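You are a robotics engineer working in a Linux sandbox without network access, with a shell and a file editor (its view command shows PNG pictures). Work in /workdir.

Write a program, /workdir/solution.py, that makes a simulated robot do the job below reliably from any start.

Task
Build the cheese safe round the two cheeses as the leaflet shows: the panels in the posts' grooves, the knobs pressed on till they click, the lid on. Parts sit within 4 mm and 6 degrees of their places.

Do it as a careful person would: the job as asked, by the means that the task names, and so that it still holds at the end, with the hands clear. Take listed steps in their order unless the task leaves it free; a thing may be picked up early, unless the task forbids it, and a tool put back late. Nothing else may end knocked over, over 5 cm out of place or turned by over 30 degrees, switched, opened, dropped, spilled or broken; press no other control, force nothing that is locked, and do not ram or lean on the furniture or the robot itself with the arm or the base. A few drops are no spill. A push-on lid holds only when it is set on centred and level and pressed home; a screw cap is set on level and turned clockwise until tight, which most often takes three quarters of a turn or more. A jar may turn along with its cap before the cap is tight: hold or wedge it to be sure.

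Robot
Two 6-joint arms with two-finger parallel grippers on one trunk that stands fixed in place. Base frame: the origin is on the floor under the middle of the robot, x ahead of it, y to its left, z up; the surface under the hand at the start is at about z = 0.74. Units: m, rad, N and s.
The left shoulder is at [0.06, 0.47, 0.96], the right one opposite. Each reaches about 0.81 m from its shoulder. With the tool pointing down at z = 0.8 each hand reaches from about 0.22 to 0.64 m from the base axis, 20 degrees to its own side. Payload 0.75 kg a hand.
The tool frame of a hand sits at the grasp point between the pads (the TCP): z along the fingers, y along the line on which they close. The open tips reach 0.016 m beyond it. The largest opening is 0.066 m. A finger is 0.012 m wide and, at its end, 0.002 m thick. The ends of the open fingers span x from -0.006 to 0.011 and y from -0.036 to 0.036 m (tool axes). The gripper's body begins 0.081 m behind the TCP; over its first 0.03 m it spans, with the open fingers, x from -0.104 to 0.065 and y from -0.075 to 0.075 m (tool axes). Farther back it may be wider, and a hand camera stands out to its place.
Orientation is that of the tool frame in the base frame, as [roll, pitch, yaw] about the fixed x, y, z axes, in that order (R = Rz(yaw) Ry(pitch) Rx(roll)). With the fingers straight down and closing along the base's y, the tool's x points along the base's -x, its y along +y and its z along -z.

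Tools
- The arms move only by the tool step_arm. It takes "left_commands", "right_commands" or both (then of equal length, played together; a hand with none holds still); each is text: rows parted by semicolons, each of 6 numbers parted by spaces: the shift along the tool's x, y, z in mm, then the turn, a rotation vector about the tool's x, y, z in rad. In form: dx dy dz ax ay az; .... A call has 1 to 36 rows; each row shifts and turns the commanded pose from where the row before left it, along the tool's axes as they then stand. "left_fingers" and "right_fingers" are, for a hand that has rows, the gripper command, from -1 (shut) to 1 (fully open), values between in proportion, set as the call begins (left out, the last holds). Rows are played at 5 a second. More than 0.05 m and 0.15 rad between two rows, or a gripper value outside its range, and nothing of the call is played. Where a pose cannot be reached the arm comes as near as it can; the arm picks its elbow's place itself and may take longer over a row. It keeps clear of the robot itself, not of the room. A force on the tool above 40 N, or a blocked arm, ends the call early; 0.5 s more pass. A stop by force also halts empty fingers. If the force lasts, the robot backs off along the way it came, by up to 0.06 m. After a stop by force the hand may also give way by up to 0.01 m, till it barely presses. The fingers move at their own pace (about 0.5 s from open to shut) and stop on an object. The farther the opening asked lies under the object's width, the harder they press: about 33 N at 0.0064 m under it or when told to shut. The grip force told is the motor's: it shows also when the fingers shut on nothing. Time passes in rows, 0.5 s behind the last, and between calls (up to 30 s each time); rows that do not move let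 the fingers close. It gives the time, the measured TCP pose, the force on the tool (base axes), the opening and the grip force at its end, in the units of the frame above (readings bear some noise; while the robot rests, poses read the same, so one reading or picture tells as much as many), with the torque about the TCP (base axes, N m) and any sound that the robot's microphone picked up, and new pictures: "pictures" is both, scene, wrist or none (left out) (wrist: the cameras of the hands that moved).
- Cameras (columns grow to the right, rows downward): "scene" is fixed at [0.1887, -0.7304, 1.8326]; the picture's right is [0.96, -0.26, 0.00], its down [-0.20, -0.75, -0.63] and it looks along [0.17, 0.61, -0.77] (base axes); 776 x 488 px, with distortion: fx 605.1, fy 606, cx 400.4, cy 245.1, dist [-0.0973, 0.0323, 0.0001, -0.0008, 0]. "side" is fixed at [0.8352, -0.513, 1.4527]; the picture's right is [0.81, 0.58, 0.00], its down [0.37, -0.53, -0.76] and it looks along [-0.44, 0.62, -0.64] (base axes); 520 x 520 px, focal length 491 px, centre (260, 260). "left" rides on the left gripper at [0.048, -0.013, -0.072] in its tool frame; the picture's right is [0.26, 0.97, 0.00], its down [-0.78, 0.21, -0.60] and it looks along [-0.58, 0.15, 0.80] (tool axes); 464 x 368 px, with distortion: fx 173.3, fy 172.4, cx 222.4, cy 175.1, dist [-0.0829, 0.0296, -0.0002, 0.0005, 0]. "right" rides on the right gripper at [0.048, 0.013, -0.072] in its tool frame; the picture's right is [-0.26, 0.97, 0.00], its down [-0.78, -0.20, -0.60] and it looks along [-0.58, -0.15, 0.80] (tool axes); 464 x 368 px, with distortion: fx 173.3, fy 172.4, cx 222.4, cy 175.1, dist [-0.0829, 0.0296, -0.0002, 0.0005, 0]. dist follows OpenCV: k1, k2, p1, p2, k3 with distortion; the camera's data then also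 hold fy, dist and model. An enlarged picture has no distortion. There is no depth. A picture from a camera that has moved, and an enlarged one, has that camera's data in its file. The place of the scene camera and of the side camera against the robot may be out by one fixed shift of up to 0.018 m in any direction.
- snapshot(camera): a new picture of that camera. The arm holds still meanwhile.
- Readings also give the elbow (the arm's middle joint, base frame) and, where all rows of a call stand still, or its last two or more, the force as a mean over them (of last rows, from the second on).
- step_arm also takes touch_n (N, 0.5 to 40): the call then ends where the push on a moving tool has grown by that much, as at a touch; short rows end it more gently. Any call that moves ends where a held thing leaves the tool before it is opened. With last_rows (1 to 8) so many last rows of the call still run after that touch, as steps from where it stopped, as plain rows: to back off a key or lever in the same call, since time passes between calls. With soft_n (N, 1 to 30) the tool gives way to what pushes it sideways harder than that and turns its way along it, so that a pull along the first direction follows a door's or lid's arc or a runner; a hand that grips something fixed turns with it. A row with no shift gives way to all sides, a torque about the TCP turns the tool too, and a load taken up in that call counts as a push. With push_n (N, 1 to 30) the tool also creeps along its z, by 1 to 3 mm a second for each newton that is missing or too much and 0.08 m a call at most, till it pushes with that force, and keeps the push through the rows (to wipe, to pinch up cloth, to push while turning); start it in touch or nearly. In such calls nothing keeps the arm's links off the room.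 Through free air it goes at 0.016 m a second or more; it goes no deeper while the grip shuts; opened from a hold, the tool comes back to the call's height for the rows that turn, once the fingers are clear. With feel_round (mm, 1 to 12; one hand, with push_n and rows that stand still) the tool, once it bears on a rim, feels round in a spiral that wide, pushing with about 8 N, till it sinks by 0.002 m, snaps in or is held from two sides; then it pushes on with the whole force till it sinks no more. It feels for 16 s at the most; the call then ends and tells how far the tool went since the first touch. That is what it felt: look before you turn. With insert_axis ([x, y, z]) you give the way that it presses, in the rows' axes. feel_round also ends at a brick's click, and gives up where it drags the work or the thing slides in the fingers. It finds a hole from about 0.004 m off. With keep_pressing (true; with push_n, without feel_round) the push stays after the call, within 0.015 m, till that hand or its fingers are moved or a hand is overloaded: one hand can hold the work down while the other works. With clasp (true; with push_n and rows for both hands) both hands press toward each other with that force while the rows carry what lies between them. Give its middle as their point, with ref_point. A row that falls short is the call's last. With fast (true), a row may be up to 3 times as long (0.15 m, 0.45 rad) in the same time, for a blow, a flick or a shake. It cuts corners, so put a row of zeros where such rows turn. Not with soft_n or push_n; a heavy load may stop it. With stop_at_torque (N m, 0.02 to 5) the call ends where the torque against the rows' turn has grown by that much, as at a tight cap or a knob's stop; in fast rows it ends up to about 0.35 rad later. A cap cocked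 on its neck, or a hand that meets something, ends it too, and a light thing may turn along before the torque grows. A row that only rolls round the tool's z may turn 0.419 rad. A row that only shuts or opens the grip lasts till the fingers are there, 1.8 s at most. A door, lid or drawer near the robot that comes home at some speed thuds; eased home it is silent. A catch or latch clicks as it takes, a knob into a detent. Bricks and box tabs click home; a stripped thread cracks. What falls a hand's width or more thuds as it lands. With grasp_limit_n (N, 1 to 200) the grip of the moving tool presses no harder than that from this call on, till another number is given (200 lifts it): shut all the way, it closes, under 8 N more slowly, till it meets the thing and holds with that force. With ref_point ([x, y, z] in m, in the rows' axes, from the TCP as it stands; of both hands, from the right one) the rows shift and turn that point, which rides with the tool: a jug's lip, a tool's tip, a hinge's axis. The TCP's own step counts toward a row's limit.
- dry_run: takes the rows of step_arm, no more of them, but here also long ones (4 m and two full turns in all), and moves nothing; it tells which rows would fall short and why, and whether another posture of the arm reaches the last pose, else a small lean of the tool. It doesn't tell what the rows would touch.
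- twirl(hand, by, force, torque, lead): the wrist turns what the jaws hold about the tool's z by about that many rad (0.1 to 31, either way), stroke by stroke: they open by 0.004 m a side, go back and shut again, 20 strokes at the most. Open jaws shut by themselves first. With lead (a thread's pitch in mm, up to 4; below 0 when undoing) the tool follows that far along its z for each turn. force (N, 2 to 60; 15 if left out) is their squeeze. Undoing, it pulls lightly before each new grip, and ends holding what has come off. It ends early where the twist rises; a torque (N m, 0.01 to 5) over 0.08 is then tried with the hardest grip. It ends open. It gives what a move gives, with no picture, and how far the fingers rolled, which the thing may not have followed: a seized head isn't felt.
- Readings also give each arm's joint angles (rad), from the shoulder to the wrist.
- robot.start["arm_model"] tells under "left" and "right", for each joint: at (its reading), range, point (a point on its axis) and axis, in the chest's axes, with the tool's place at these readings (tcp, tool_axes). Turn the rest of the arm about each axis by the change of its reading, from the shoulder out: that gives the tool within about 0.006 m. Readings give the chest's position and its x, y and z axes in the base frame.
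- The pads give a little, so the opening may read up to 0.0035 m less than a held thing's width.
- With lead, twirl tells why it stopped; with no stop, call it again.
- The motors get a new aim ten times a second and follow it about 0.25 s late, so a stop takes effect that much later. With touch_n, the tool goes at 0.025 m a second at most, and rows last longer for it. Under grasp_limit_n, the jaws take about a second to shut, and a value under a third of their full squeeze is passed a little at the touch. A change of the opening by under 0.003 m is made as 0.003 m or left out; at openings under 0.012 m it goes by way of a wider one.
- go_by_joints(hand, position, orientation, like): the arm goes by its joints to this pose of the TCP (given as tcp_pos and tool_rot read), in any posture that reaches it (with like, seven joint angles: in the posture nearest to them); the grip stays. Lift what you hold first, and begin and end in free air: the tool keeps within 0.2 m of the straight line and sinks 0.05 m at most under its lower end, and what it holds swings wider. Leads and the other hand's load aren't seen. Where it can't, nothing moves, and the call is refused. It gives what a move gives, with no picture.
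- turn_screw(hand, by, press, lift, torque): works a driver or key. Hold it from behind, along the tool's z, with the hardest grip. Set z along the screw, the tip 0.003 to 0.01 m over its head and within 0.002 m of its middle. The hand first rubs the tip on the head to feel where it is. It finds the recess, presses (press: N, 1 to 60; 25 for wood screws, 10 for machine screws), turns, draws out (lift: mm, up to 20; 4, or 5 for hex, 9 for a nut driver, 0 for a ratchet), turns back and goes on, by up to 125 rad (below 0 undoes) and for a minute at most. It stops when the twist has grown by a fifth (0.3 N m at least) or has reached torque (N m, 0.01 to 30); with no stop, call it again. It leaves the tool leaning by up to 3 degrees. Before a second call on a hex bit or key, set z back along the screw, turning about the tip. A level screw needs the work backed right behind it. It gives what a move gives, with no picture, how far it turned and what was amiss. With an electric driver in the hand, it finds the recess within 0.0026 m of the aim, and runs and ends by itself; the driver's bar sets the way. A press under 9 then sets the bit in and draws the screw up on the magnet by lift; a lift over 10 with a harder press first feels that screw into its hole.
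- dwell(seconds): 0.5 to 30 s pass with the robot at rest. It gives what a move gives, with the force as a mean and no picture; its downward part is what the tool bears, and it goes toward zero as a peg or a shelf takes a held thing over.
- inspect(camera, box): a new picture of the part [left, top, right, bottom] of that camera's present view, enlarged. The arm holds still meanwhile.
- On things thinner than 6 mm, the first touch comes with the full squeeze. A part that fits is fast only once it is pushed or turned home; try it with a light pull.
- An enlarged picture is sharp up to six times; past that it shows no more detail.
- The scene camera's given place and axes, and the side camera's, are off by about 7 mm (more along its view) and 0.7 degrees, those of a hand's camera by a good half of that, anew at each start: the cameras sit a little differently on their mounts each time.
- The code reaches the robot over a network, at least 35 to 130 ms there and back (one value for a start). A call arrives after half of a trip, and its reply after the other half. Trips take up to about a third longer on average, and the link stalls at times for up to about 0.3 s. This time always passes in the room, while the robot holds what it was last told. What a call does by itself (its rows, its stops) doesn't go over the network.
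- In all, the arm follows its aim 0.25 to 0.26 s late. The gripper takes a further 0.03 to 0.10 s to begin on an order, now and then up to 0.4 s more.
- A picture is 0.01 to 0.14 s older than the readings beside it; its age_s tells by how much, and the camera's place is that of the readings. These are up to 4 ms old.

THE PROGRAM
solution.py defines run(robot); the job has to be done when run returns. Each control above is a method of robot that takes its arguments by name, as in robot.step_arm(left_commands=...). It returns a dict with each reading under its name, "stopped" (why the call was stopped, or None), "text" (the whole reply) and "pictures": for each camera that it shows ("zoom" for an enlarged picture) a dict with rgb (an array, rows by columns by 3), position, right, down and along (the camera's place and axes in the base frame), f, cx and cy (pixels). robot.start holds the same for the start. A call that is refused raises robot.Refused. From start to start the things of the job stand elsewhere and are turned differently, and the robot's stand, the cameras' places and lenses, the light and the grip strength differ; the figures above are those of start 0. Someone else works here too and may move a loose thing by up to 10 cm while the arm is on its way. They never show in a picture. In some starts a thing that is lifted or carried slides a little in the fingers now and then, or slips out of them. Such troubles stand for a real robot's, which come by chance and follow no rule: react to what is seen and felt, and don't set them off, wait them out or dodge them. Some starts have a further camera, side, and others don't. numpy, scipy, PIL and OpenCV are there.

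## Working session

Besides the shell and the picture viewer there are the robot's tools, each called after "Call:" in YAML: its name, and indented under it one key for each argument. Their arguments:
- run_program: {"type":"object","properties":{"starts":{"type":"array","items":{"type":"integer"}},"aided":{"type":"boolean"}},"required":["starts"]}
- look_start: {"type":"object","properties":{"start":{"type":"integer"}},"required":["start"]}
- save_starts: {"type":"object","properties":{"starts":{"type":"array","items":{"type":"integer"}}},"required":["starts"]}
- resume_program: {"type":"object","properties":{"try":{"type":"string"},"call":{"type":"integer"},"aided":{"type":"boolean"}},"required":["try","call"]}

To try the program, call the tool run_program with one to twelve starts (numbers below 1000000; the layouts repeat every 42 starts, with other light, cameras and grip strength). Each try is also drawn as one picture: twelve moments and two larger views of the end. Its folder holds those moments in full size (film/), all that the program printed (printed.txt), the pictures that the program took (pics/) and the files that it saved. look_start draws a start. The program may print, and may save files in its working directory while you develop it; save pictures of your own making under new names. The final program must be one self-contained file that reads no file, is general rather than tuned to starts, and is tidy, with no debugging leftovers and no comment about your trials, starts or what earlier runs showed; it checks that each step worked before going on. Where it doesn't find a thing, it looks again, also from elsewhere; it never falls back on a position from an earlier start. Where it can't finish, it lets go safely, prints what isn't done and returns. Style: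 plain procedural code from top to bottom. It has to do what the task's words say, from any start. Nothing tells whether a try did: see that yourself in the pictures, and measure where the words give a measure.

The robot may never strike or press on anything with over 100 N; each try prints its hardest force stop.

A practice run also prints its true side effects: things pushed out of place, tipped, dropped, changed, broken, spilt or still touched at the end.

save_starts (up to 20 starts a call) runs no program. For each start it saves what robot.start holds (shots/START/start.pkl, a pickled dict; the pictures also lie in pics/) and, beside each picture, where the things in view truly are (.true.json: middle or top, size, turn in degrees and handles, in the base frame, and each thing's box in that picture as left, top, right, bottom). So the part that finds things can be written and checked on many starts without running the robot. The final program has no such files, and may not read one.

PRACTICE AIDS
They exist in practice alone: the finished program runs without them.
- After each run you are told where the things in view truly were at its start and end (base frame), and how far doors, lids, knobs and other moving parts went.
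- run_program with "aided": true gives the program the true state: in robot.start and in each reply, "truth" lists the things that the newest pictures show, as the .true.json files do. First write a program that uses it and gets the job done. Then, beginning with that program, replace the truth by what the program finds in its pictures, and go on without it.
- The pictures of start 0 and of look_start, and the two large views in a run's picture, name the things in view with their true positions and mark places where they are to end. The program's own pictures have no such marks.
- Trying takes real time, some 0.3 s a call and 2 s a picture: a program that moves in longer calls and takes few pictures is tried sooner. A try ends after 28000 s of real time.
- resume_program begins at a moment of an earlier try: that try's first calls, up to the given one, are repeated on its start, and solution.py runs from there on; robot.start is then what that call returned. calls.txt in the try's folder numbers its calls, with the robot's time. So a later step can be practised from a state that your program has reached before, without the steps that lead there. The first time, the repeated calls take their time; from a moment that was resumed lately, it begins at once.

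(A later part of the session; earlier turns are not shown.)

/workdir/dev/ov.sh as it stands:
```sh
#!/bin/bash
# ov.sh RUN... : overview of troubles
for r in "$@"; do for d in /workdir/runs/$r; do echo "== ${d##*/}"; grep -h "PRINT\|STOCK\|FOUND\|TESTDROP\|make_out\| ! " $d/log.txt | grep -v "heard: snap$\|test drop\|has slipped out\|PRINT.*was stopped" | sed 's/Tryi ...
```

```bash
cd /workdir && cat dev/src/60_calibrate.py dev/src/45_search.py; cat dev/ld.py dev/tail.py
```

```text
# ---------------------------------------------------------------- calibration

def box_shape(low, high):
    return make_shape([block(low, high) / MM], gap=1000), np.eye(4)


def set_up(robot):
    """Notes the start readings and the cameras, and brings both arms to known commands, clear of the table."""
    for state in (LINK, ARM, CAMERA, THINGS, ROOM):
        state.clear()
    LINK.update(robot=robot, heard='', site=None)
    for hand in HANDS:
        ARM[hand] = dict(cal=np.zeros(24), lag=np.zeros((2, 6)), held=None, grip=None)
    take_readings(robot.start)
    for name, picture in robot.start['pictures'].items():
        CAMERA[name] = dict(lens=lens_of(picture), pose=place_of(picture))
    for hand in HANDS:
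        CAMERA[hand]['mount'] = inv(links(hand, ARM[hand]['q'])[2]) @ CAMERA[hand].pop('pose')
    ROOM.update(table=box_shape((0.2, -1, 0), (1.2, 1.2, TABLE)), stand=box_shape((-0.5, -1, 0), (0.18, 1, 0.85)),
                unknown=box_shape((0.2, -1, 0), (1.2, 1.2, TABLE + 0.19)), leaflet=box_shape((0.76, -0.3, 0), (1.2, 0.7, 1.3)))
    for hand in HANDS:
        T = tool_at(hand)
        ARM[hand].update(command=T, aim=ARM[hand]['q'])
        inward, rise = (SHOULDER[hand] - T[:3, 3])[:2], max(0.0, 1.04 - T[2, 3])
        raised = [joints_for(hand, shift(*inward * share, rise) @ T) for share in (0, 0.03, 0.06, 0.1, 0.15, 0.25)]
        anchor(hand, next((q for q in raised if q is not None), ARM[hand]['q']))


def gaze(eye, target, hand, roll, aside=0.0, ahead=0.14):
    """A tool pose with its camera at eye and the target in the part of the picture that the fingers leave free."""
    view = unit(target - eye)
    across = unit(np.cross(view, rz(roll)[:, 0]))
    R = np.array([np.cross(across, view), across, view]).T @ rz(np.pi) @ rx(aside) @ ry(ahead)
    return pose(R, eye - R @ eye_of(hand)[:3, 3])


def rough_places(wide, base):
    """Where the base at its known pose may appear in a whole view, if the camera is turned a little on its mount."""
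    cuts, eye, turn = cuts_of([new_thing('base')]), wide['pose'][:3, 3], np.eye(4)
    free_of_robot(wide)
    for reach in (0.09, 0.04, 0.02):
        yaws = yaw_of(base) + np.linspace(-2.2, 2.2, 7) * max(reach, 0.04)
        place = search(cuts, [dict(wide, pose=inv(turn) @ wide['pose'])], around(base[:3, 3], reach), yaws)[0][1]
        known, found = unit(base[:3, 3] - eye), unit(place[:3, 3] + (0, 0, TABLE) - eye)
        step = np.cross(known, found)
        step += known * (yaw_of(inv(base) @ place) - step[2]) * known[2]
        turn = turn @ shift(*eye) @ twist(np.r_[0, 0, 0, step]) @ shift(*-eye)
    return [turn @ base, base]


def fit_base(picture, starts, widths):
    """The best of the base's fits to a picture from several starts."""
    best = None
    for T in starts:
        fit = fit_edges([(SHAPE['base'], T)], [picture], T, [0.012] * 3 + [0.06] * 3, widths=widths)
        if best is None or fit['match'] * fit['colour'] > best['match'] * best['colour']:
            best = dict(fit, pose=fit['motion'] @ T)
        if best['match'] > 0.75:
            break
    return best


def rings_shown(base, picture):
    """How much greener than the floor inside them the picture shows the rings of a base at this pose."""
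    red, green, _ = np.moveaxis(picture['rgb'] + 10.0, 2, 0)
    shades = []
    for radius in (33.5, 27):
        points = np.concatenate([circle(radius, 13, (a, a)) for a in (31, -31)]) * MM
        uv = pixels(picture['lens'], apply(inv(picture['pose']) @ base, points))
        u, v = np.clip(np.round(uv), 0, picture['lens']['size'] - 1).astype(int).T
        shades.append((green - red)[v, u] / (green + red)[v, u])
    return np.clip(shades[0] - shades[1], -0.3, 0.3).mean()


def base_sighting(name, wide, starts):
    """Measures the base as a camera sees it, without trusting the camera's place."""
    T = fit_base(wide, starts, (5, 3.5, 2.5, 1.5, 1))['pose']
    close = take_picture(name, apply(T, SHAPE['base']['corners']), 12)
    if close is None:
        return None
    starts = [T] + starts + [T @ shift(*step) for step in 0.012 * BOX_SIDES]
    fit = fit_base(close, starts, (4, 2.5, 1.5, 1, 0.6, 0.4, 0.3, 0.3))
    if fit['match'] < 0.66 or fit['colour'] < 0.6 or fit['count'] < 150:
        return None
    if rings_shown(fit['pose'], close) < rings_shown(fit['pose'] @ turns(4)[1], close):
        return None
    spread = fit['spread'] + np.diag(np.repeat([0.3 * MM, 0.001], 3) ** 2)
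    return dict(q=wide['q'], seen=inv(close['pose']) @ fit['pose'], weight=np.linalg.cholesky(inv(spread)).T)


def solve_calibration(hand, sightings, base, base_free):
    """Fits the arm's calibration, and if free the base's place, to the sightings.  Gives the base and the misfit."""
    spread = np.r_[CALIBRATION_SPREAD, np.array([0.05, 0.05, 0.3]) if base_free else np.full(3, 1e-6)]
    placed = lambda x: base @ pose(rz(x[26]), (x[24], x[25], 0))

    def misfit(x):
        to_base, eye = inv(placed(x)), eye_of(hand, x[:24])
        return np.array([s['weight'] @ untwist(to_base @ tool_at(hand, s['q'], x[:24]) @ eye @ s['seen']) for s in sightings])

    x = least_squares(lambda x: np.r_[misfit(x).ravel(), x / spread], np.r_[ARM[hand]['cal'], 0, 0, 0],
                      loss='soft_l1', f_scale=2, x_scale=spread, max_nfev=15, ftol=1e-3).x
    ARM[hand]['cal'] = x[:24]
    return placed(x), float(np.median(norm(misfit(x))))


def calibration_views(hand, base, count, seed):
    """Joint vectors, as unlike each other as can be, from which the hand's camera sees the base."""
    random, scene, points, options = np.random.default_rng(seed), obstacles(hand), hand_points(OPENING), []
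    for _ in range(3000):
        eye = random.uniform((0.2, base[1, 3] - 0.45, 1.04), (0.6, base[1, 3] + 0.4, 1.2))
        if unit(eye - base[:3, 3])[2] > 0.62 and len(options) < 150:
            T = gaze(eye, base[:3, 3], hand, *random.uniform((-np.pi, -0.45, 0.05), (np.pi, 0.45, 0.25)))
            q = joints_for(hand, T, -0.1)
            if q is not None and abs(q[3]) < 1.3 and T[2, 2] < -0.5 and room_at(hand, q, points, scene) > 0.025:
                options.append(q)
    weight, chosen, ordered = np.array([2, 2, 2, 1.5, 1.5, 0.6]), [ARM[hand]['q']], [ARM[hand]['q']]
    while options and len(chosen) <= count:
        chosen.append(max(options, key=lambda q: norm((np.array(chosen) - q) * weight).min()))
    del chosen[0]
    while chosen:
        ordered.append(chosen.pop(int(np.argmin(norm(np.array(chosen) - ordered[-1])))))
    return ordered[1:]


def first_sight():
    """Looks for the base with the left hand's camera from one place after another."""
    for x, y, ahead in ((0.38, 0.16, 0.46), (0.34, 0.0, 0.46), (0.40, 0.34, 0.48), (0.30, -0.02, 0.44)):
        target = np.array([ahead, y - 0.04, TABLE])
        travel('left', gaze(np.array([x, y + 0.06, 1.16]), target, 'left', 0.0))
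        rest('left')
        wide = take_picture('left')
        note_table_colour(wide)
        places = search(cuts_of([new_thing('base')]), [wide], around(target, 0.3), np.radians(np.arange(0, 90, 4)), 2, 0.1)
        for turn in turns(4)[:2]:
            sighting = base_sighting('left', wide, [place @ turn @ shift(z=TABLE) for _, place in places])
            if sighting:
                T = wide['pose'] @ sighting['seen']
                return sighting, pose(rz(yaw_of(T)), (T[0, 3], T[1, 3], TABLE))
    raise Trouble('the base is not in sight')


def calibrate(seed):
    """Calibrates both arms and the fixed cameras against the base.  Gives its pose and the whole views taken."""
    for hand in HANDS:
        ARM[hand]['cal'] = np.zeros(24)
        travel(hand, PARK[hand], OPENING)
    sighting, base = first_sight()
    views = []
    for hand, sightings in (('left', [sighting]), ('right', [])):
        if sightings:
            base = solve_calibration(hand, sightings, base, True)[0]
        for q in calibration_views(hand, base, 11, seed):
            travel(hand, tool_at(hand, q))
            rest(hand)
            views.append(take_picture(hand))
            if 'white' not in CAMERA[hand]:
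                note_table_colour(views[-1])
            sighting = base_sighting(hand, views[-1], rough_places(views[-1], base))
            if sighting:
                sightings.append(sighting)
                base, misfit = solve_calibration(hand, sightings, base, hand == 'left')
        park(hand)
        if len(sightings) < 6 or misfit > 8:
            raise Trouble('the %s arm could not be calibrated' % hand)
    for view in views:
        view['pose'] = camera_pose(view['name'], view['q'])
    for name in [name for name in CAMERA if name not in HANDS]:
        wide = take_picture(name)
        note_table_colour(wide)
        sighting = base_sighting(name, wide, rough_places(wide, base))
        if sighting and norm(untwist(inv(wide['pose']) @ base @ inv(sighting['seen']))) < 0.07:
            wide['pose'] = CAMERA[name]['pose'] = base @ inv(sighting['seen'])
            views.append(wide)
        else:
            del CAMERA[name]
    return base, views
# ---------------------------------------------------------------- searching by colour

CELL = 2.5 * MM
WHOLE_TABLE = (0.18, -0.62, 0.84, 0.88)
TINT = dict(base=WOOD, frame=WOOD, post=WOOD, panel=GREEN, lid=GREEN, saucer=RED, knob=RED, cheese=YELLOW,
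            post_rack=DARK, panel_rack=DARK)


def around(point, reach):
    return point[0] - reach, point[1] - reach, point[0] + reach, point[1] + reach


def free_of_robot(picture):
    """A coarse mask (one cell for 8 pixels each way) of where the arms do not stand in the picture."""
    if 'free' not in picture:
        lens = picture['lens']
        u, v = np.meshgrid(np.arange(4.0, lens['size'][0] + 8, 8), np.arange(4.0, lens['size'][1] + 8, 8))
        xy = (np.c_[u.ravel(), v.ravel()] - lens['centre']) / lens['f']
        xy = cv2.undistortPoints(xy[:, None], np.eye(3), lens['dist'])[:, 0]
        far = apply(picture['pose'], 2 * np.c_[xy, np.ones(len(xy))])
        picture['free'] = ~hidden(far, picture['pose'][:3, 3], solids(picture['robot'])).reshape(u.shape)
    return picture['free']


def layer(pictures, tint, z, area, known):
    """For a level grid at height z: from -1 where some view sees past it to 1 where all views show the colour.

    Pixels that show one of the known things are left out.
    """
    x, y = np.meshgrid(np.arange(area[0], area[2], CELL), np.arange(area[1], area[3], CELL))
    points = np.c_[x.ravel(), y.ravel(), np.full(x.size, z)]
    yes, no = np.zeros(x.size), np.zeros(x.size)
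    for picture in pictures:
        uv = pixels(picture['lens'], apply(inv(picture['pose']), points))
        seen = np.flatnonzero(inside(picture['lens'], uv, 0))
        u, v = np.round(uv[seen]).astype(int).T
        open_to_view = np.ones(picture['rgb'].shape[:2], np.uint8)
        for shape, T in shapes_of(known):
            outline = pixels(picture['lens'], apply(inv(picture['pose']) @ T, shape['corners'] * 1.12))
            if np.abs(outline).max() < 3000:
                cv2.fillConvexPoly(open_to_view, cv2.convexHull(np.round(outline).astype(np.int32)), 0)
        c = colours(picture)[v, u] * (free_of_robot(picture)[v // 8, u // 8] * open_to_view[v, u])[:, None]
        yes[seen] += c[:, tint]
        no[seen] += 3 * c[:, BARE] + 0.6 * (c[:, :BARE].max(1) - c[:, tint])
    return ((yes - no) / (yes + no + 0.5)).reshape(x.shape).astype(np.float32)


def stencil(items, z):
    """A cut through shapes that stand round the origin: positive within them, negative on a rim outside."""
    planes, balls = solids(items)
    n = int(max(norm(apply(T, shape['corners'])[:, :2]).max() for shape, T in items) / CELL) + 6
    x, y = np.meshgrid(*[np.arange(-n, n + 1) * CELL] * 2)
    points = np.stack([x, y, np.full(x.shape, z), np.ones(x.shape)], 2)
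    distance = np.min([(points @ faces.T).max(2) for faces in planes], 0)
    within = distance < 0.5 * MM
    gap = cv2.distanceTransform((~within).astype(np.uint8), cv2.DIST_L2, 3) * CELL
    rim = (gap > 4 * MM) & (gap < 12 * MM)
    return (within / within.sum() - rim / rim.sum()).astype(np.float32)


def search(cuts, pictures, area, yaws, count=1, apart=0.03, known=()):
    """Where shapes fit the colours best, as (score up to 1, level pose) pairs.

    cuts: (colour, height, stencil) triples; the pose carries the stencils' origin to the place found.
    """
    pad = max(len(cut) for _, _, cut in cuts) // 2
    wide = np.array(area) + np.array([-1, -1, 1, 1]) * pad * CELL
    layers = [layer(pictures, tint, z, wide, known) for tint, z, _ in cuts]
    scores = []
    for yaw in yaws:
        total = 0
        for image, (_, _, cut) in zip(layers, cuts):
            turn = cv2.getRotationMatrix2D((len(cut) // 2, len(cut) // 2), -np.degrees(yaw), 1)
            total = total + cv2.filter2D(image, -1, cv2.warpAffine(cut, turn, cut.shape))
        scores.append(total[pad:-pad, pad:-pad] / (2 * len(cuts)))
    best, which, found = np.max(scores, 0), np.argmax(scores, 0), []
    for _ in range(count):
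        j, i = np.unravel_index(best.argmax(), best.shape)
        found.append((float(best[j, i]), pose(rz(yaws[which[j, i]]), (area[0] + i * CELL, area[1] + j * CELL, 0))))
        cv2.circle(best, (int(i), int(j)), int(apart / CELL), -1, -1)
    return found


def cuts_of(things, origin=np.eye(4)):
    """Colour cuts through each kind among the things, with the given level pose as their origin."""
    cuts = []
    for kind in sorted({thing['kind'] for thing in things}):
        items = [(shape, inv(origin) @ T) for shape, T in shapes_of([t for t in things if t['kind'] == kind])]
        heights = apply(items[0][1], items[0][0]['corners'])[:, 2]
        shares = dict(base=[0.2], lid=[0.3], saucer=[0.15], post=[0.45, 0.75], panel=[0.92, 0.97]).get(kind, [0.5])
        for z in heights.min() + np.ptp(heights) * np.array(shares):
            cuts.append((TINT[kind], z, stencil(items, z)))
    return cuts
import sys,pickle,glob,copy,cv2,numpy as np,time
sys.path.insert(0,'/workdir/dev')
import sol
from sol import *
from mont import montage
np.set_printoptions(linewidth=200,suppress=True,precision=2)
def rundir(n): return sorted(glob.glob('/workdir/runs/%s'%n if '_start' in n else '/workdir/runs/*_start%s'%n))[-1]
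def load(n):
    d=rundir(n); f=open(d+'/dump.pkl','rb'); out=[]
    while True:
        try: e=pickle.load(f); e['dir']=d; out.append(e)
        except (EOFError,pickle.UnpicklingError): return out
def restore(st):
    st=copy.deepcopy(st)
    for k in ('ARM','CAMERA','ROOM'): getattr(sol,k).clear(); getattr(sol,k).update(st[k])
    sol.THINGS[:]=st['THINGS']
def full(p,d):
    p=dict(p); p['rgb']=cv2.imread('%s/p%04d.png'%(d,p['id']))[:,:,::-1].copy(); p['blurred']={}
    p['robot']=list(zip([FINGER,FINGER,PALM,FOREARM,UPPER_ARM]*2,p['robot'])); return p
def overlay(p,items,others=(),sc=1,im=None,col=(255,255,0)):
    im=cv2.resize(p['rgb'][:,:,::-1],None,fx=sc,fy=sc,interpolation=cv2.INTER_CUBIC).copy() if im is None else im
    if items:
        X,uv,n,t=edge_samples(list(items),p,list(others),3000)
        for u in (uv+.5)*sc-.5: cv2.circle(im,(int(round(u[0]*16)),int(round(u[1]*16))),9,col,-1,cv2.LINE_AA,4)
    return im
def wire(p,shape,T,im,sc=1,col=(0,255,255)):
    for u in (pixels(p['lens'],apply(inv(p['pose'])@T,shape['points']))+.5)*sc-.5:
        if abs(u).max()<5000: cv2.circle(im,(int(round(u[0]*16)),int(round(u[1]*16))),9,col,-1,cv2.LINE_AA,4)
def ck(run,call=None):
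    fs=sorted(glob.glob(rundir(run)+'/ck*.pkl'),key=lambda f:int(f.split('ck')[-1][:-4])); st=pickle.load(open(rundir(run)+'/ck%d.pkl'%call if call else fs[-1],'rb')); restore(st); LINK.update(st['LINK']); [t.setdefault(k,False) for t in THINGS for k in ('turned','cramped')]; return st
# ======== development tail (not part of the final program)
import pickle, time, sys, copy, os, traceback
np.set_printoptions(linewidth=200,suppress=True,precision=1)
_LOG=open('log.txt','a'); _DUMP=open('dump.pkl','ab'); _N=dict(call=0,pic=0,t0=time.time(),truth={},depth=0)
def log(*a): print('%4d %4.0f'%(_N['call'],LINK.get('reply',{}).get('t',0)),*a,file=_LOG,flush=True)
def dump(tag,**kw): pickle.dump(dict(tag=tag,call=_N['call'],**kw),_DUMP); _DUMP.flush()
def slim(p):
    if p is None: return None
    return dict(name=p['name'],id=p.get('id'),lens=p['lens'],pose=p['pose'],q=p['q'],robot=[T for s,T in p['robot']])
class Rec:
    def __init__(s,r): s._r=r; s.start=r.start; s.Refused=r.Refused
    def __getattr__(s,n):
        f=getattr(s._r,n)
        def g(**kw):
            try: r=f(**kw)
            except s.Refused as e: log('   ! refused',n,str(e)[:300]); raise
            _N['call']+=1
            if n=='step_arm':
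                for h in HANDS:
                    if h+'_commands' in kw: _N['last']=(h,r)
            if r.get('truth'): _N['truth']=r['truth']
            extra=[l for l in r['text'].split('\n') if l and not l.startswith(('t:','left_','right_','chest','left joints','right joints','stops so far'))] if n not in('snapshot','inspect') else []
            if r.get('stopped') or extra: log('   !',n,r.get('stopped'),'|',' / '.join(extra)[:400])
            return r
        return g
def wrap(name,after=None,before=None):
    f=globals()[name]
    def g(*a,**k):
        if before: before(*a,**k)
        r=f(*a,**k)
        if after: after(r,*a,**k)
        return r
    globals()[name]=g
def _pic(p,*a,**k):
    if p is None: return
    _N['pic']+=1; p['id']=_N['call']; cv2.imwrite('p%04d.png'%p['id'],p['rgb'][:,:,::-1],[cv2.IMWRITE_PNG_COMPRESSION,1]); dump('pic',pic=slim(p),truth=_N['truth'],things=copy.deepcopy(THINGS),width={h:ARM[h]['width'] for h in HANDS})
wrap('take_picture',_pic)
_KIND={id(v):k for k,v in SHAPE.items()}
def _fit(R,bodies,pictures,others,widths,gauge=None):
    for (items,frame,spread),r in zip(bodies,R):
        dump('fit',items=[(_KIND[id(s)],T) for s,T in items],pics=[slim(p) for p in pictures],frame=frame,spread=spread,others=[(_KIND[id(s)],T) for s,T in others],widths=widths,gauge=gauge,res=r)
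        if _N.get('verbose'): log('      fit',_KIND[id(items[0][0])],len(items),[p['id'] for p in pictures],'m%.2f s%.2f c%.2f n%d'%(r['match'],r['share'],r['colour'],r['count']),untwist(inv(frame)@r['motion']@frame)*1000)
wrap('fit_bodies',_fit)
def state(): return copy.deepcopy(dict(ARM=ARM,CAMERA=CAMERA,THINGS=THINGS,ROOM=ROOM,LINK={k:v for k,v in LINK.items() if k not in('robot','reply')}))
def checkpoint(tag=''): pickle.dump(state(),open('ck%d.pkl'%_N['call'],'wb')); log('=====',tag,'cpu %.0f wall %.0f'%(time.process_time(),time.time()-_N['t0']))
def resume(robot,folder,call):
    st=pickle.load(open('/workdir/runs/%s/ck%d.pkl'%(folder,call),'rb')); _N['call']=call
    for k in('ARM','CAMERA','ROOM','LINK'): globals()[k].update(st[k])
    THINGS[:]=st['THINGS']; [(t.setdefault('presses',0),t.setdefault('turned',False),t.setdefault('cramped',False)) for t in THINGS]; LINK['robot']=Rec(robot); LINK['reply']=robot.start
def _err(h,T): return untwist(inv(T)@tool_at(h))*1000
def _gr(g): return 'tilt %.0f'%np.degrees(np.arccos(-g[2,2]))
wrap('solve_calibration',lambda r,h,s,*a:log('cal',h,len(s),'misfit %.1f'%r[1]) if len(s)>10 else 0)
wrap('base_sighting',lambda r,n,*a:r is None and log('no sight',n))
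wrap('find_group',lambda r,things,*a:log('   find',things[0]['kind'],'%.2f'%r,things[0]['pose'][:3,3]*1000,'%.1f'%np.degrees(yaw_of(things[0]['pose']))))
wrap('settle',lambda r,h,T,*a,**k:log('    settle',_err(h,T)))
wrap('lower',lambda r,h,T,*a,**k:log('    lower %.1f'%(r*1000),_err(h,T),'F',np.array(LINK['reply'][h+'_contact_force'])))
wrap('approach',None,lambda h,t,g:log('  approach',h,t['kind'],t['pose'][:3,3]*1000,_gr(g)))
wrap('close_on',lambda r,h,t:log('  closed %.1f'%(ARM[h]['width']*1000),LINK['reply'][h+'_gripper_force']))
wrap('measure_grip',lambda r,h,p:log('    grip moved %.1f w %.1f'%(r*1000,ARM[h]['width']*1000)))
wrap('set_into',None,lambda h,*s:(log('  set_into',h),checkpoint('set')))
wrap('set_down',None,lambda h,T:log('  set_down',h,T[:3,3]*1000))
wrap('check_seat',lambda r,h,t,s:log('  seated',t['kind'],untwist(inv(THINGS[0]['pose']@s)@t['pose'])*1000))
wrap('turn_to_grooves',lambda r,p,*a:log('  grooves %.1f'%r,'%.0f'%np.degrees(yaw_of(p['pose'])),p['pose'][:2,3]*1000))
wrap('slide',lambda r,h,t,g,s:log('  slid',untwist(inv(s)@root_thing(t)['pose'])*1000))
def _sent(r,h,aims,*a,**k):
    rp=LINK['reply']; dump('step',hand=h,q=ARM[h]['q'],aim=ARM[h]['aim'],F=rp[h+'_contact_force'],M=rp[h+'_wrist_torque'],w=ARM[h]['width'],t=rp['t'])
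    if _N.get('press'): log('      step',tool_at(h)[:3,3]*1000,'F',np.array(rp[h+'_contact_force']),'w %.1f'%(ARM[h]['width']*1000))
wrap('send',_sent)
wrap('press_home',lambda r,h,*a:(_N.update(press=0),log('  pressed',LINK['heard'])),lambda *a:_N.update(press=1))
wrap('take_stock',lambda r,*a:r and log('  STOCK moved',[(t['kind'],t['pose'][:3,3]*1000) for t in r]))
wrap('recover',None,lambda *a:checkpoint('recover'))
wrap('find_again',lambda r,t:log('  FOUND',t['kind'],middle_of(t)*1000,'lean %.0f'%np.degrees(lean_of(t['pose'])),'askew',t['askew'],'on',t['on'] and t['on']['kind'],'TRUE',_true(t)),lambda t:log('  find_again',t['kind']))
def _true(t):
    c=[e for e in _N['truth'] or [] if ('small hard' if t['kind']=='cheese' else t['kind']) in e['name']]
    if not c: return None
    e=min(c,key=lambda e:norm(e['centre']-middle_of(t))); return (np.array(e['centre'])*1000).tolist(),e.get('tilt')
wrap('make_out',lambda r,t,p:log('  make_out',r,p*1000,_true(t)),lambda t,p:dump('make_out',state=state(),index=[k for k,x in enumerate(THINGS) if x is t][0],point=p))
def test_drops(wanted):
    rnd=np.random.default_rng(int(os.getcwd().split('start')[-1])+int(os.getcwd().split('/')[-1][:3])*1000); plain=follow
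    def dropping(hand,path,learn=True,**o):
        t=ARM[hand]['held']
        if t and sys._getframe(1).f_code.co_name=='travel' and wanted.get(t['kind'],0)>0 and not t.get('tested') and len(path)>6:
            wanted[t['kind']]-=1; t['tested']=True; k=int(rnd.integers(3,min(13,len(path)-1))) if rnd.random()<0.8 else len(path)-2; w=ARM[hand]['width']
            plain(hand,path[:k],False); log('  TESTDROP',t['kind'],t['pose'][:3,3]*1000)
            plain(hand,path[k:k+2],False,fingers=size_of(t,'opening')); rest(hand,2); rest(hand,3,fingers=0.0); ARM[hand]['stopped']='test drop'
            return False
        return plain(hand,path,learn,**o)
    globals()['follow']=dropping
wrap('put_away',None,lambda h:log('  put_away',h))
_print=print
def print(*a,**k):
    if 'file' in k: return _print(*a,**k)
    log('PRINT',*a)
    e=sys.exc_info()[1]
    if e is not None and not isinstance(e,Trouble): log(traceback.format_exc()); log('PRINT CRASH',repr(e))
    if not str(a[0]).startswith('Trying'): _print(*a)
wrap('hand_over',None,lambda h,t,g,m:log('  hand_over',m[:3,3]*1000,_gr(g)))
wrap('fetch',None,lambda k:checkpoint(k))
def guarded(f):
    def run(robot):
        try: f(robot)
        except Exception as e: log(traceback.format_exc()); print('EXC',repr(e)[:200])
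        checkpoint('end')
    return run
```

```bash
cd /workdir && W=150 N=30 bash dev/ov.sh '033_start232' | grep -v "make_out\|is built"; cat dev/t70.py; cat dev/sf.py; cat dev/x_a.py; du -sh runs; df -h . | tail -1
```

```text
== 033_start232
 394 676 PRINT the base has moved.
 402 682 PRINT the base is not where it was.
 426 745 FOUND base [484.2 300.8 754.3] lean 0 askew False on None TRUE None
 958 1423 PRINT the base is not where it was.
 983 1467 FOUND base [484.3 300.7 753.9] lean 0 askew False on None TRUE None
1202 1746 PRINT the base is not where it was.
1244 1864 FOUND base [484.1 300.7 753.9] lean 0 askew False on None TRUE None
1302 1942 PRINT the base is not where it was.
1329 2004 FOUND base [483.9 300.5 753.6] lean 0 askew False on None TRUE None
1393 2115 PRINT the base is not where it was.
1436 2201 FOUND base [483.8 300.5 754.8] lean 0 askew False on None TRUE None
1458 2246 PRINT the base is not where it was.
1500 2332 FOUND base [483.9 300.9 753.8] lean 0 askew False on None TRUE None
1524 2378 PRINT the base is not where it was.
1565 2462 FOUND base [483.8 300.5 754.2] lean 0 askew False on None TRUE None
1590 2507 PRINT the base is not where it was.
1632 2592 FOUND base [484.1 300.7 753.9] lean 0 askew False on None TRUE None
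1656 2638 PRINT the base is not where it was.
1697 2721 FOUND base [484. 300.8 754.4] lean 0 askew False on None TRUE None
1719 2764 PRINT the base is not where it was.
1760 2849 FOUND base [483.9 300.7 754.4] lean 0 askew False on None TRUE None
1785 2893 PRINT the base is not where it was.
1826 2977 FOUND base [483.8 300.7 754. ] lean 0 askew False on None TRUE None
1848 3020 PRINT Giving up: the base is not where it was.
1862 3050 PRINT Not done: 1 of 1 lids not in place.
from ld import *
D=load(sys.argv[1]); ck(sys.argv[1]); print({k:v['white'] for k,v in CAMERA.items()}); ims=[]
for i in map(int,sys.argv[2:]):
    e=[e for e in D if e['tag']=='pic' and e['pic'] and e['pic']['id']==i][0]; p=full(e['pic'],e['dir']); c=colours(p)
    f=lambda im:cv2.resize(im,(380,300),interpolation=cv2.INTER_AREA)
    ims.append(np.vstack([f(p['rgb'][:,:,::-1]),f((c[...,[WOOD,GREEN,RED]]*255).astype(np.uint8))]))
cv2.imwrite('m1.png',np.hstack(ims))
# usage: sf.py RUN call[:k] ... -> overlay of fits that ended at these calls
from ld import *
D=load(sys.argv[1]); ck(sys.argv[1]); ims=[]; opt=[a for a in sys.argv[2:] if a[0]=='-']
for a in sys.argv[2:]:
    if a[0]=='-': continue
    if a[0]=='p':
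        e=[e for e in D if e['tag']=='pic' and e['pic']['id']==int(a[1:])][0]; p=full(e['pic'],e['dir']); im=overlay(p,[] if '-r' in opt else shapes_of(e['things']),sc=464/p['rgb'].shape[1]*(1.4 if '-b' in opt else 1)); cv2.putText(im,a,(3,14),0,.5,(255,0,255)); ims.append(im); continue
    c,*k=a.split(':'); F=[e for e in D if e['tag']=='fit' and e['call']==int(c)]; e=F[int(k[0]) if k else 0]
    for p in e['pics']:
        p=full(p,e['dir']); it=[(SHAPE[k],e['res']['motion']@T) for k,T in e['items']]; ot=[(SHAPE[k],T) for k,T in e['others']]
        im=overlay(p,[] if '-r' in opt else it,ot,sc=464/p['rgb'].shape[1]*(1.4 if '-b' in opt else 1)); cv2.putText(im,str(p['id']),(3,14),0,.5,(255,0,255)); ims.append(im)
montage(ims,min(len(ims),3 if '-b' in opt else 4),'m1.png')
RES=None
_run=run
def run(robot):
    if RES:
        globals().update(set_up=lambda r:resume(robot,*RES),get_ready=lambda:0)
    _N['verbose']=True
    _run(Rec(robot)); checkpoint('end')
20G	runs
/dev/vda        252G   22G   60G  27% /
```

```bash
cd /workdir && cat dev/src/80_skills.py
```

```text
# ---------------------------------------------------------------- taking and setting

LEANS = [(0, y * MM, 0, -y / 100, 0, 0) for y in (5, -5)] + [(x * MM, 0, 0, 0, x / 100, 0) for x in (5, -5)]


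def holds(hand, thing):
    width = size_of(thing, 'width')
    return abs(ARM[hand]['width'] - width) < np.interp(width / MM, (6, 18, 30, 47), (2.9, 5, 5, 8)) * MM


def wiggle(hand):
    """Moves the tool's aim round in small level circles, keeping its push.  Tells whether it got through."""
    aim = ARM[hand]['aim']
    angles = np.arange(1, 17) * np.pi / 4
    ring = [joints_for(hand, shift(r * np.cos(a), r * np.sin(a)) @ tool_at(hand, aim), 0.1)
            for r, a in zip(np.minimum(angles, 4) * MM, angles)]
    return send(hand, [q for q in ring if q is not None] + [aim] * 2)


def lower(hand, T, step=7 * MM, give=3.5 * MM):
    """Moves the tool straight to T in short steps.  Gives how far short of T it was held up, or 0.

    A held thing that sticks is wiggled.
    """
    start = tool_at(hand)
    length = norm(T[:3, 3] - start[:3, 3])
    way, n = unit(T[:3, 3] - start[:3, 3]), int(length / step) + 1
    short = lambda: (T[:3, 3] - tool_at(hand)[:3, 3]) @ way
    for left in np.linspace(length, 0, n + 1)[1:]:
        through = glide(hand, shift(*-left * way) @ T, 0.4 * length / n + 1e-4, learn=False)
        if through and short() > left + give and left > 0 and ARM[hand]['held']:
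            through = wiggle(hand)
        if not through or short() > left + give:
            return max(short(), 1e-4)
    return 0.0


def approach(hand, thing, grasp):
    """Brings the open fingers round a thing, looking at it on the way."""
    held = holder_of(thing)
    anchor(hand, ARM[hand]['aim'])
    travel(hand, thing['pose'] @ grasp @ shift(z=-BACK), size_of(thing, 'opening'))
    for back in (0.022, 0.0):
        rest(hand)
        if back and not held:
            watch_table(hand)
        before = thing['pose']
        pictures = close_ups([hand], [thing])
        if not held and not thing['askew']:
            group = group_of(root_thing(thing))
            locate(group, hand, pictures + (close_ups([hand], group) if len(group) > 1 and back else []))
        if held or thing['on'] or thing['askew']:
            fit = fit_freely(thing, pictures, hand, thing['pose'] @ grasp, [3 * MM] * 3 + [0.04] * 3, LEANS)
            if not plausible(fit):
                thing['lost'] = not held
                raise Trouble('the %s is not seen clearly' % thing['kind'])
            set_pose(thing, fit['pose'])
        if norm((before @ grasp - thing['pose'] @ grasp)[:3, 3]) > 0.01:
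            raise Moved('the %s has moved' % thing['kind'])
        T = thing['pose'] @ grasp
        if back:
            glide(hand, T @ shift(z=-back))
            settle(hand, T @ shift(z=-back), within=1.2 * MM)
        elif lower(hand, T, 0.012, 5.5 * MM):
            glide(hand, T @ shift(z=-BACK))
            thing['failed'].append(grasp)
            raise Trouble('the fingers met something at the %s' % thing['kind'])
    settle(hand, T, within=1.0 * MM, tries=3)


def close_on(hand, thing):
    rest(hand, 2, fingers=0.0)
    rest(hand, 2)
    if not holds(hand, thing):
        thing['failed'].append(inv(thing['pose']) @ tool_at(hand))
        let_go(hand, size_of(thing, 'opening'))
        raise Trouble('the grip on the %s failed' % thing['kind'])


def take_hold(hand, thing):
    ARM[hand].update(held=thing, grip=inv(tool_at(hand)) @ thing['pose'])
    thing.update(on=None, seated=False, askew=False, cramped=False)


def let_go(hand, opening):
    """Opens the fingers and draws them back."""
    ARM[hand].update(held=None, grip=None)
    rest(hand, 2, fingers=max(opening, ARM[hand]['width'] + 11 * MM))
    withdraw(hand, -BACK * tool_at(hand)[:3, 2])


def check_hold(hand):
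    """Lets the arm come to rest and makes sure that the hand still holds its thing."""
    thing = ARM[hand]['held']
    rest(hand)
    if ARM[hand]['width'] < 1.2 * MM:
        ARM[hand].update(held=None, grip=None)
        thing.update(lost=True, askew=True, pose=shift(z=TABLE - corners_of([thing])[:, 2].min()) @ thing['pose'])
        raise Trouble('the %s has slipped out of the hand' % thing['kind'])


def draw_clear(hand):
    """Makes sure that the hand holds its thing, and lifts it till it is clear of all others."""
    thing = ARM[hand]['held']
    check_hold(hand)
    for _ in range(8):
        if gap_between([thing], shapes_of(all_but([thing]))) < 4 * MM:
            withdraw(hand, (0, 0, 0.02), 0.005)
            check_hold(hand)


def pick(hand, thing, grasp):
    park(OTHER[hand])
    approach(hand, thing, grasp)
    close_on(hand, thing)
    take_hold(hand, thing)
    withdraw(hand, (0, 0, LIFT), 0.005)
    draw_clear(hand)
    measure_grip(hand, close_ups([hand] + fixed_cameras(), [thing]))


def best_goal(hand, places, rise):
    """Of the held thing's poses in these places, the cost of the one that suits the grip best, and that pose."""
    thing, goals = ARM[hand]['held'], [(np.inf, None)]
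    for eased, extra in ((False, 0), (True, 2)):
        stance = stance_of(hand, thing, rise, eased=eased)
        goals += [(extra + stance(T @ inv(ARM[hand]['grip'])), T) for T in like_poses(thing, places)]
    return min(goals, key=lambda goal: goal[0])


def set_into(hand, holder, seats, rise, entry):
    """Sets the held thing into the one of the holder's seats that suits the grip best, and lets go.  Gives the seat.

    The thing is brought rise above it and starts to enter it entry above it.
    """
    thing = ARM[hand]['held']
    goal = best_goal(hand, seats, rise)[1]
    if goal is None:
        raise Trouble('the %s cannot be set in with this grip' % thing['kind'])
    seat = inv(holder['pose']) @ goal
    tool = lambda height: shift(z=height) @ holder['pose'] @ seat @ inv(ARM[hand]['grip'])
    ends = lambda: apply(ARM[hand]['grip'], size_of(thing, 'ends'))

    def look():
        check_hold(hand)
        there = [thing, new_thing(thing['kind'], holder['pose'] @ seat)] if rise < 0.1 else [thing]
        pictures = close_ups([hand] + fixed_cameras(), there, 0.015)
        measure_grip(hand, pictures)
        locate(group_of(holder), hand, pictures + close_ups([hand], group_of(holder)))

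    travel(hand, tool(rise))
    look()
    for _ in range(3):
        glide(hand, tool(entry + 4 * MM), 0.005)
        settle(hand, tool(entry + 4 * MM), ends(), 1.2 * MM)
        look()
        settle(hand, tool(entry + 4 * MM), ends())
        if lower(hand, tool(0)) < (5 if thing['kind'] == 'knob' else 3) * MM:
            check_hold(hand)
            thing.update(pose=holder['pose'] @ seat, on=holder)
            let_go(hand, size_of(thing, 'opening'))
            return seat
    glide(hand, tool(rise), 0.005)
    raise Trouble('the %s does not go into its place' % thing['kind'])


def sits_right(thing, T):
    miss = untwist(inv(T) @ thing['pose'] @ pose(rz(yaw_of(inv(thing['pose']) @ T) * (thing['kind'] in ROUND))))
    return norm(miss[:2]) < 2.8 * MM and abs(miss[2]) < 3.2 * MM and norm(miss[3:]) < 0.09


def seat_under(thing):
    """The free seat, in the frame of the base, that a loose part sits in already, if any."""
    seats = [] if thing['seated'] or thing['kind'] not in SEATS else like_poses(thing, free_seats(thing['kind']))
    return next((inv(THINGS[0]['pose']) @ T for T in seats if sits_right(thing, T)), None)


def check_seat(hand, thing, seat):
    """Measures a part that has been let go and notes it as seated if it sits right."""
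    base = THINGS[0]
    thing['seated'] = False
    rest(hand)
    pictures = close_ups([hand] + fixed_cameras(), [thing], 0.015)
    locate(group_of(base), hand, pictures + close_ups([hand], group_of(base)))
    along = 0.3 * MM if thing['kind'] == 'panel' else 3 * MM
    fit = fit_freely(thing, pictures, hand, thing['pose'], [along, 3 * MM, 3 * MM] + [0.05] * 3)
    thing.update(pose=fit['pose'], lost=not plausible(fit))
    if thing['lost'] or not sits_right(thing, base['pose'] @ seat):
        raise Trouble('the %s does not sit right' % thing['kind'])
    aside = (fit['pose'] - base['pose'] @ seat)[:2, 3] * (thing['kind'] in ('saucer', 'cheese'))
    thing.update(pose=shift(*aside) @ base['pose'] @ seat, on=base, seated=True, askew=False)


def clicked():
    return 'snap' in LINK['heard'] or 'click' in LINK['heard']


def plan_press(hand, knob):
    """The cost of the most upright tool pose with the shut fingertips on a knob, that pose, and their point of touch.

    A tool that has to lean does so sideways, so that the fingertips' long edge stays level.
    """
    top, stance = apply(knob['pose'], np.array([0, 0, 23 * MM])), stance_of(hand, knob, LIFT, eased=True)
    heading, options = np.arctan2(*(top - SHOULDER[hand])[1::-1]), []
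    for tilt, side in [(0, 0)] + list(itertools.product(np.radians((0, 4, 8, 12, 17, 23, 30, 38, 46)), (1, -1))):
        R = downward((0, 0, 0), heading, tilt)[:3, :3] @ rz(side * np.pi / 2)
        tip = np.array([2.5, -2 * np.clip(R[2, 1] / 0.1, -1, 1), 16]) * MM
        T = pose(R, top - R @ tip)
        options.append((stance(T) + 3 * tilt, T, tip))
    return min(options, key=lambda option: option[0])


def press_home(hand, knob, T, tip):
    """Presses a knob straight down with the shut fingertips, harder step by step, till it clicks."""
    travel(hand, shift(z=0.015) @ T, 0.0)
    glide(hand, shift(z=5 * MM) @ T, 0.004)
    settle(hand, shift(z=5 * MM) @ T, tip[None])
    glide(hand, T, 0.003, learn=False)
    points, axes, tool = joint_axes(hand, ARM[hand]['q'])
    q, levers = ARM[hand]['q'], np.cross(axes, apply(tool, tip) - points)
    forth, back = friction_lag(hand, q, 1), friction_lag(hand, q, -1)
    start, aside = q + (forth + back) / 2 - (forth - back) / 2 * np.clip(levers[:, 2] / 0.02, -1, 1), np.zeros(2)
    springs = inv(levers[:, :2].T @ (levers[:, :2] / STIFFNESS[:, None]))
    for force in range(3, 60, 3):
        aim = start + levers @ np.r_[aside, -force] / STIFFNESS
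        if not send(hand, [aim] * 2) or clicked() or LINK['reply'][hand + '_contact_force'][2] > 36:
            break
        aside += 0.6 * springs @ np.clip((apply(T, tip) - apply(tool_at(hand), tip))[:2], -2 * MM, 2 * MM)
    withdraw(hand, (0, 0, 0.035))
    rest(hand, 2, fingers=size_of(knob, 'opening'))


def table_goal(hand, T):
    """Like best_goal for a place on the table; it lies a little higher where the fingers reach below the thing."""
    for height in (0, 3 * MM, 7 * MM):
        cost, goal = best_goal(hand, [shift(z=height) @ T], LIFT)
        if goal is not None:
            break
    return cost, goal


def lay_down(hand, T):
    """Lowers the held thing, in the attitude and at the place of T, till it or the hand meets the table, and lets go."""
    thing = ARM[hand]['held']

    def tool(height):
        P = T @ inv(ARM[hand]['grip'])
        lowest = apply(P, hand_points(size_of(thing, 'opening'), thing, ARM[hand]['grip']))[:, 2].min()
        return shift(z=TABLE + height - lowest) @ P

    travel(hand, tool(LIFT))
    check_hold(hand)
    measure_grip(hand, close_ups([hand] + fixed_cameras(), [thing]))
    watch_table(hand)
    glide(hand, tool(8 * MM), 0.006)
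    if thing['kind'] == 'post':
        settle(hand, tool(8 * MM), apply(ARM[hand]['grip'], SHAPE['post']['corners']))
    if lower(hand, tool(-1 * MM), 5 * MM) > 8 * MM:
        withdraw(hand, (0, 0, LIFT))
        raise Trouble('the %s met something on its way down' % thing['kind'])
    check_hold(hand)
    T = shift(*(middle_of(thing) - middle_of(dict(thing, pose=T)))[:2]) @ T
    thing.update(pose=shift(z=TABLE - corners_of([dict(thing, pose=T)])[:, 2].min()) @ T, askew=lean_of(T) > 0.06 or bool(thing['home']))
    let_go(hand, size_of(thing, 'opening'))
    rest(hand)
    if not thing['askew']:
        locate([thing], hand, close_ups([hand], [thing]))


def set_down(hand, T):
    """Stands the held thing on the table at T, turned as suits the grip."""
    T = table_goal(hand, T)[1]
    if T is None:
        raise Trouble('the %s cannot be set down with this grip' % ARM[hand]['held']['kind'])
    lay_down(hand, T)


def hand_over(giver, thing, second, meeting):
    taker = OTHER[giver]
    travel(giver, meeting @ inv(ARM[giver]['grip']))
    check_hold(giver)
    measure_grip(giver, close_ups([giver] + fixed_cameras(), [thing]))
    approach(taker, thing, second)
    close_on(taker, thing)
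    take_hold(taker, thing)
    let_go(giver, size_of(thing, 'opening'))
    park(giver)
    check_hold(taker)
    measure_grip(taker, close_ups([taker] + fixed_cameras(), [thing]))


def slide(hand, thing, grasp, site):
    """Draws the base or a rack over the table to the site, holding it or a thing that stands in it."""
    root = root_thing(thing)
    park(OTHER[hand])
    approach(hand, thing, grasp)
    close_on(hand, thing)
    grip, group = inv(tool_at(hand)) @ resting_pose(root), group_of(root)
    glide(hand, site @ inv(grip), 0.005, learn=False)
    T = tool_at(hand) @ grip
    move_things(group, pose(rz(yaw_of(T)), (*T[:2, 3], TABLE)) @ inv(root['pose']))
    glide(hand, tool_at(hand) @ shift(z=-0.5 * MM), learn=False)
    let_go(hand, size_of(thing, 'opening'))
    rest(hand)
    locate(group, hand, close_ups([hand] + fixed_cameras(), group))
```

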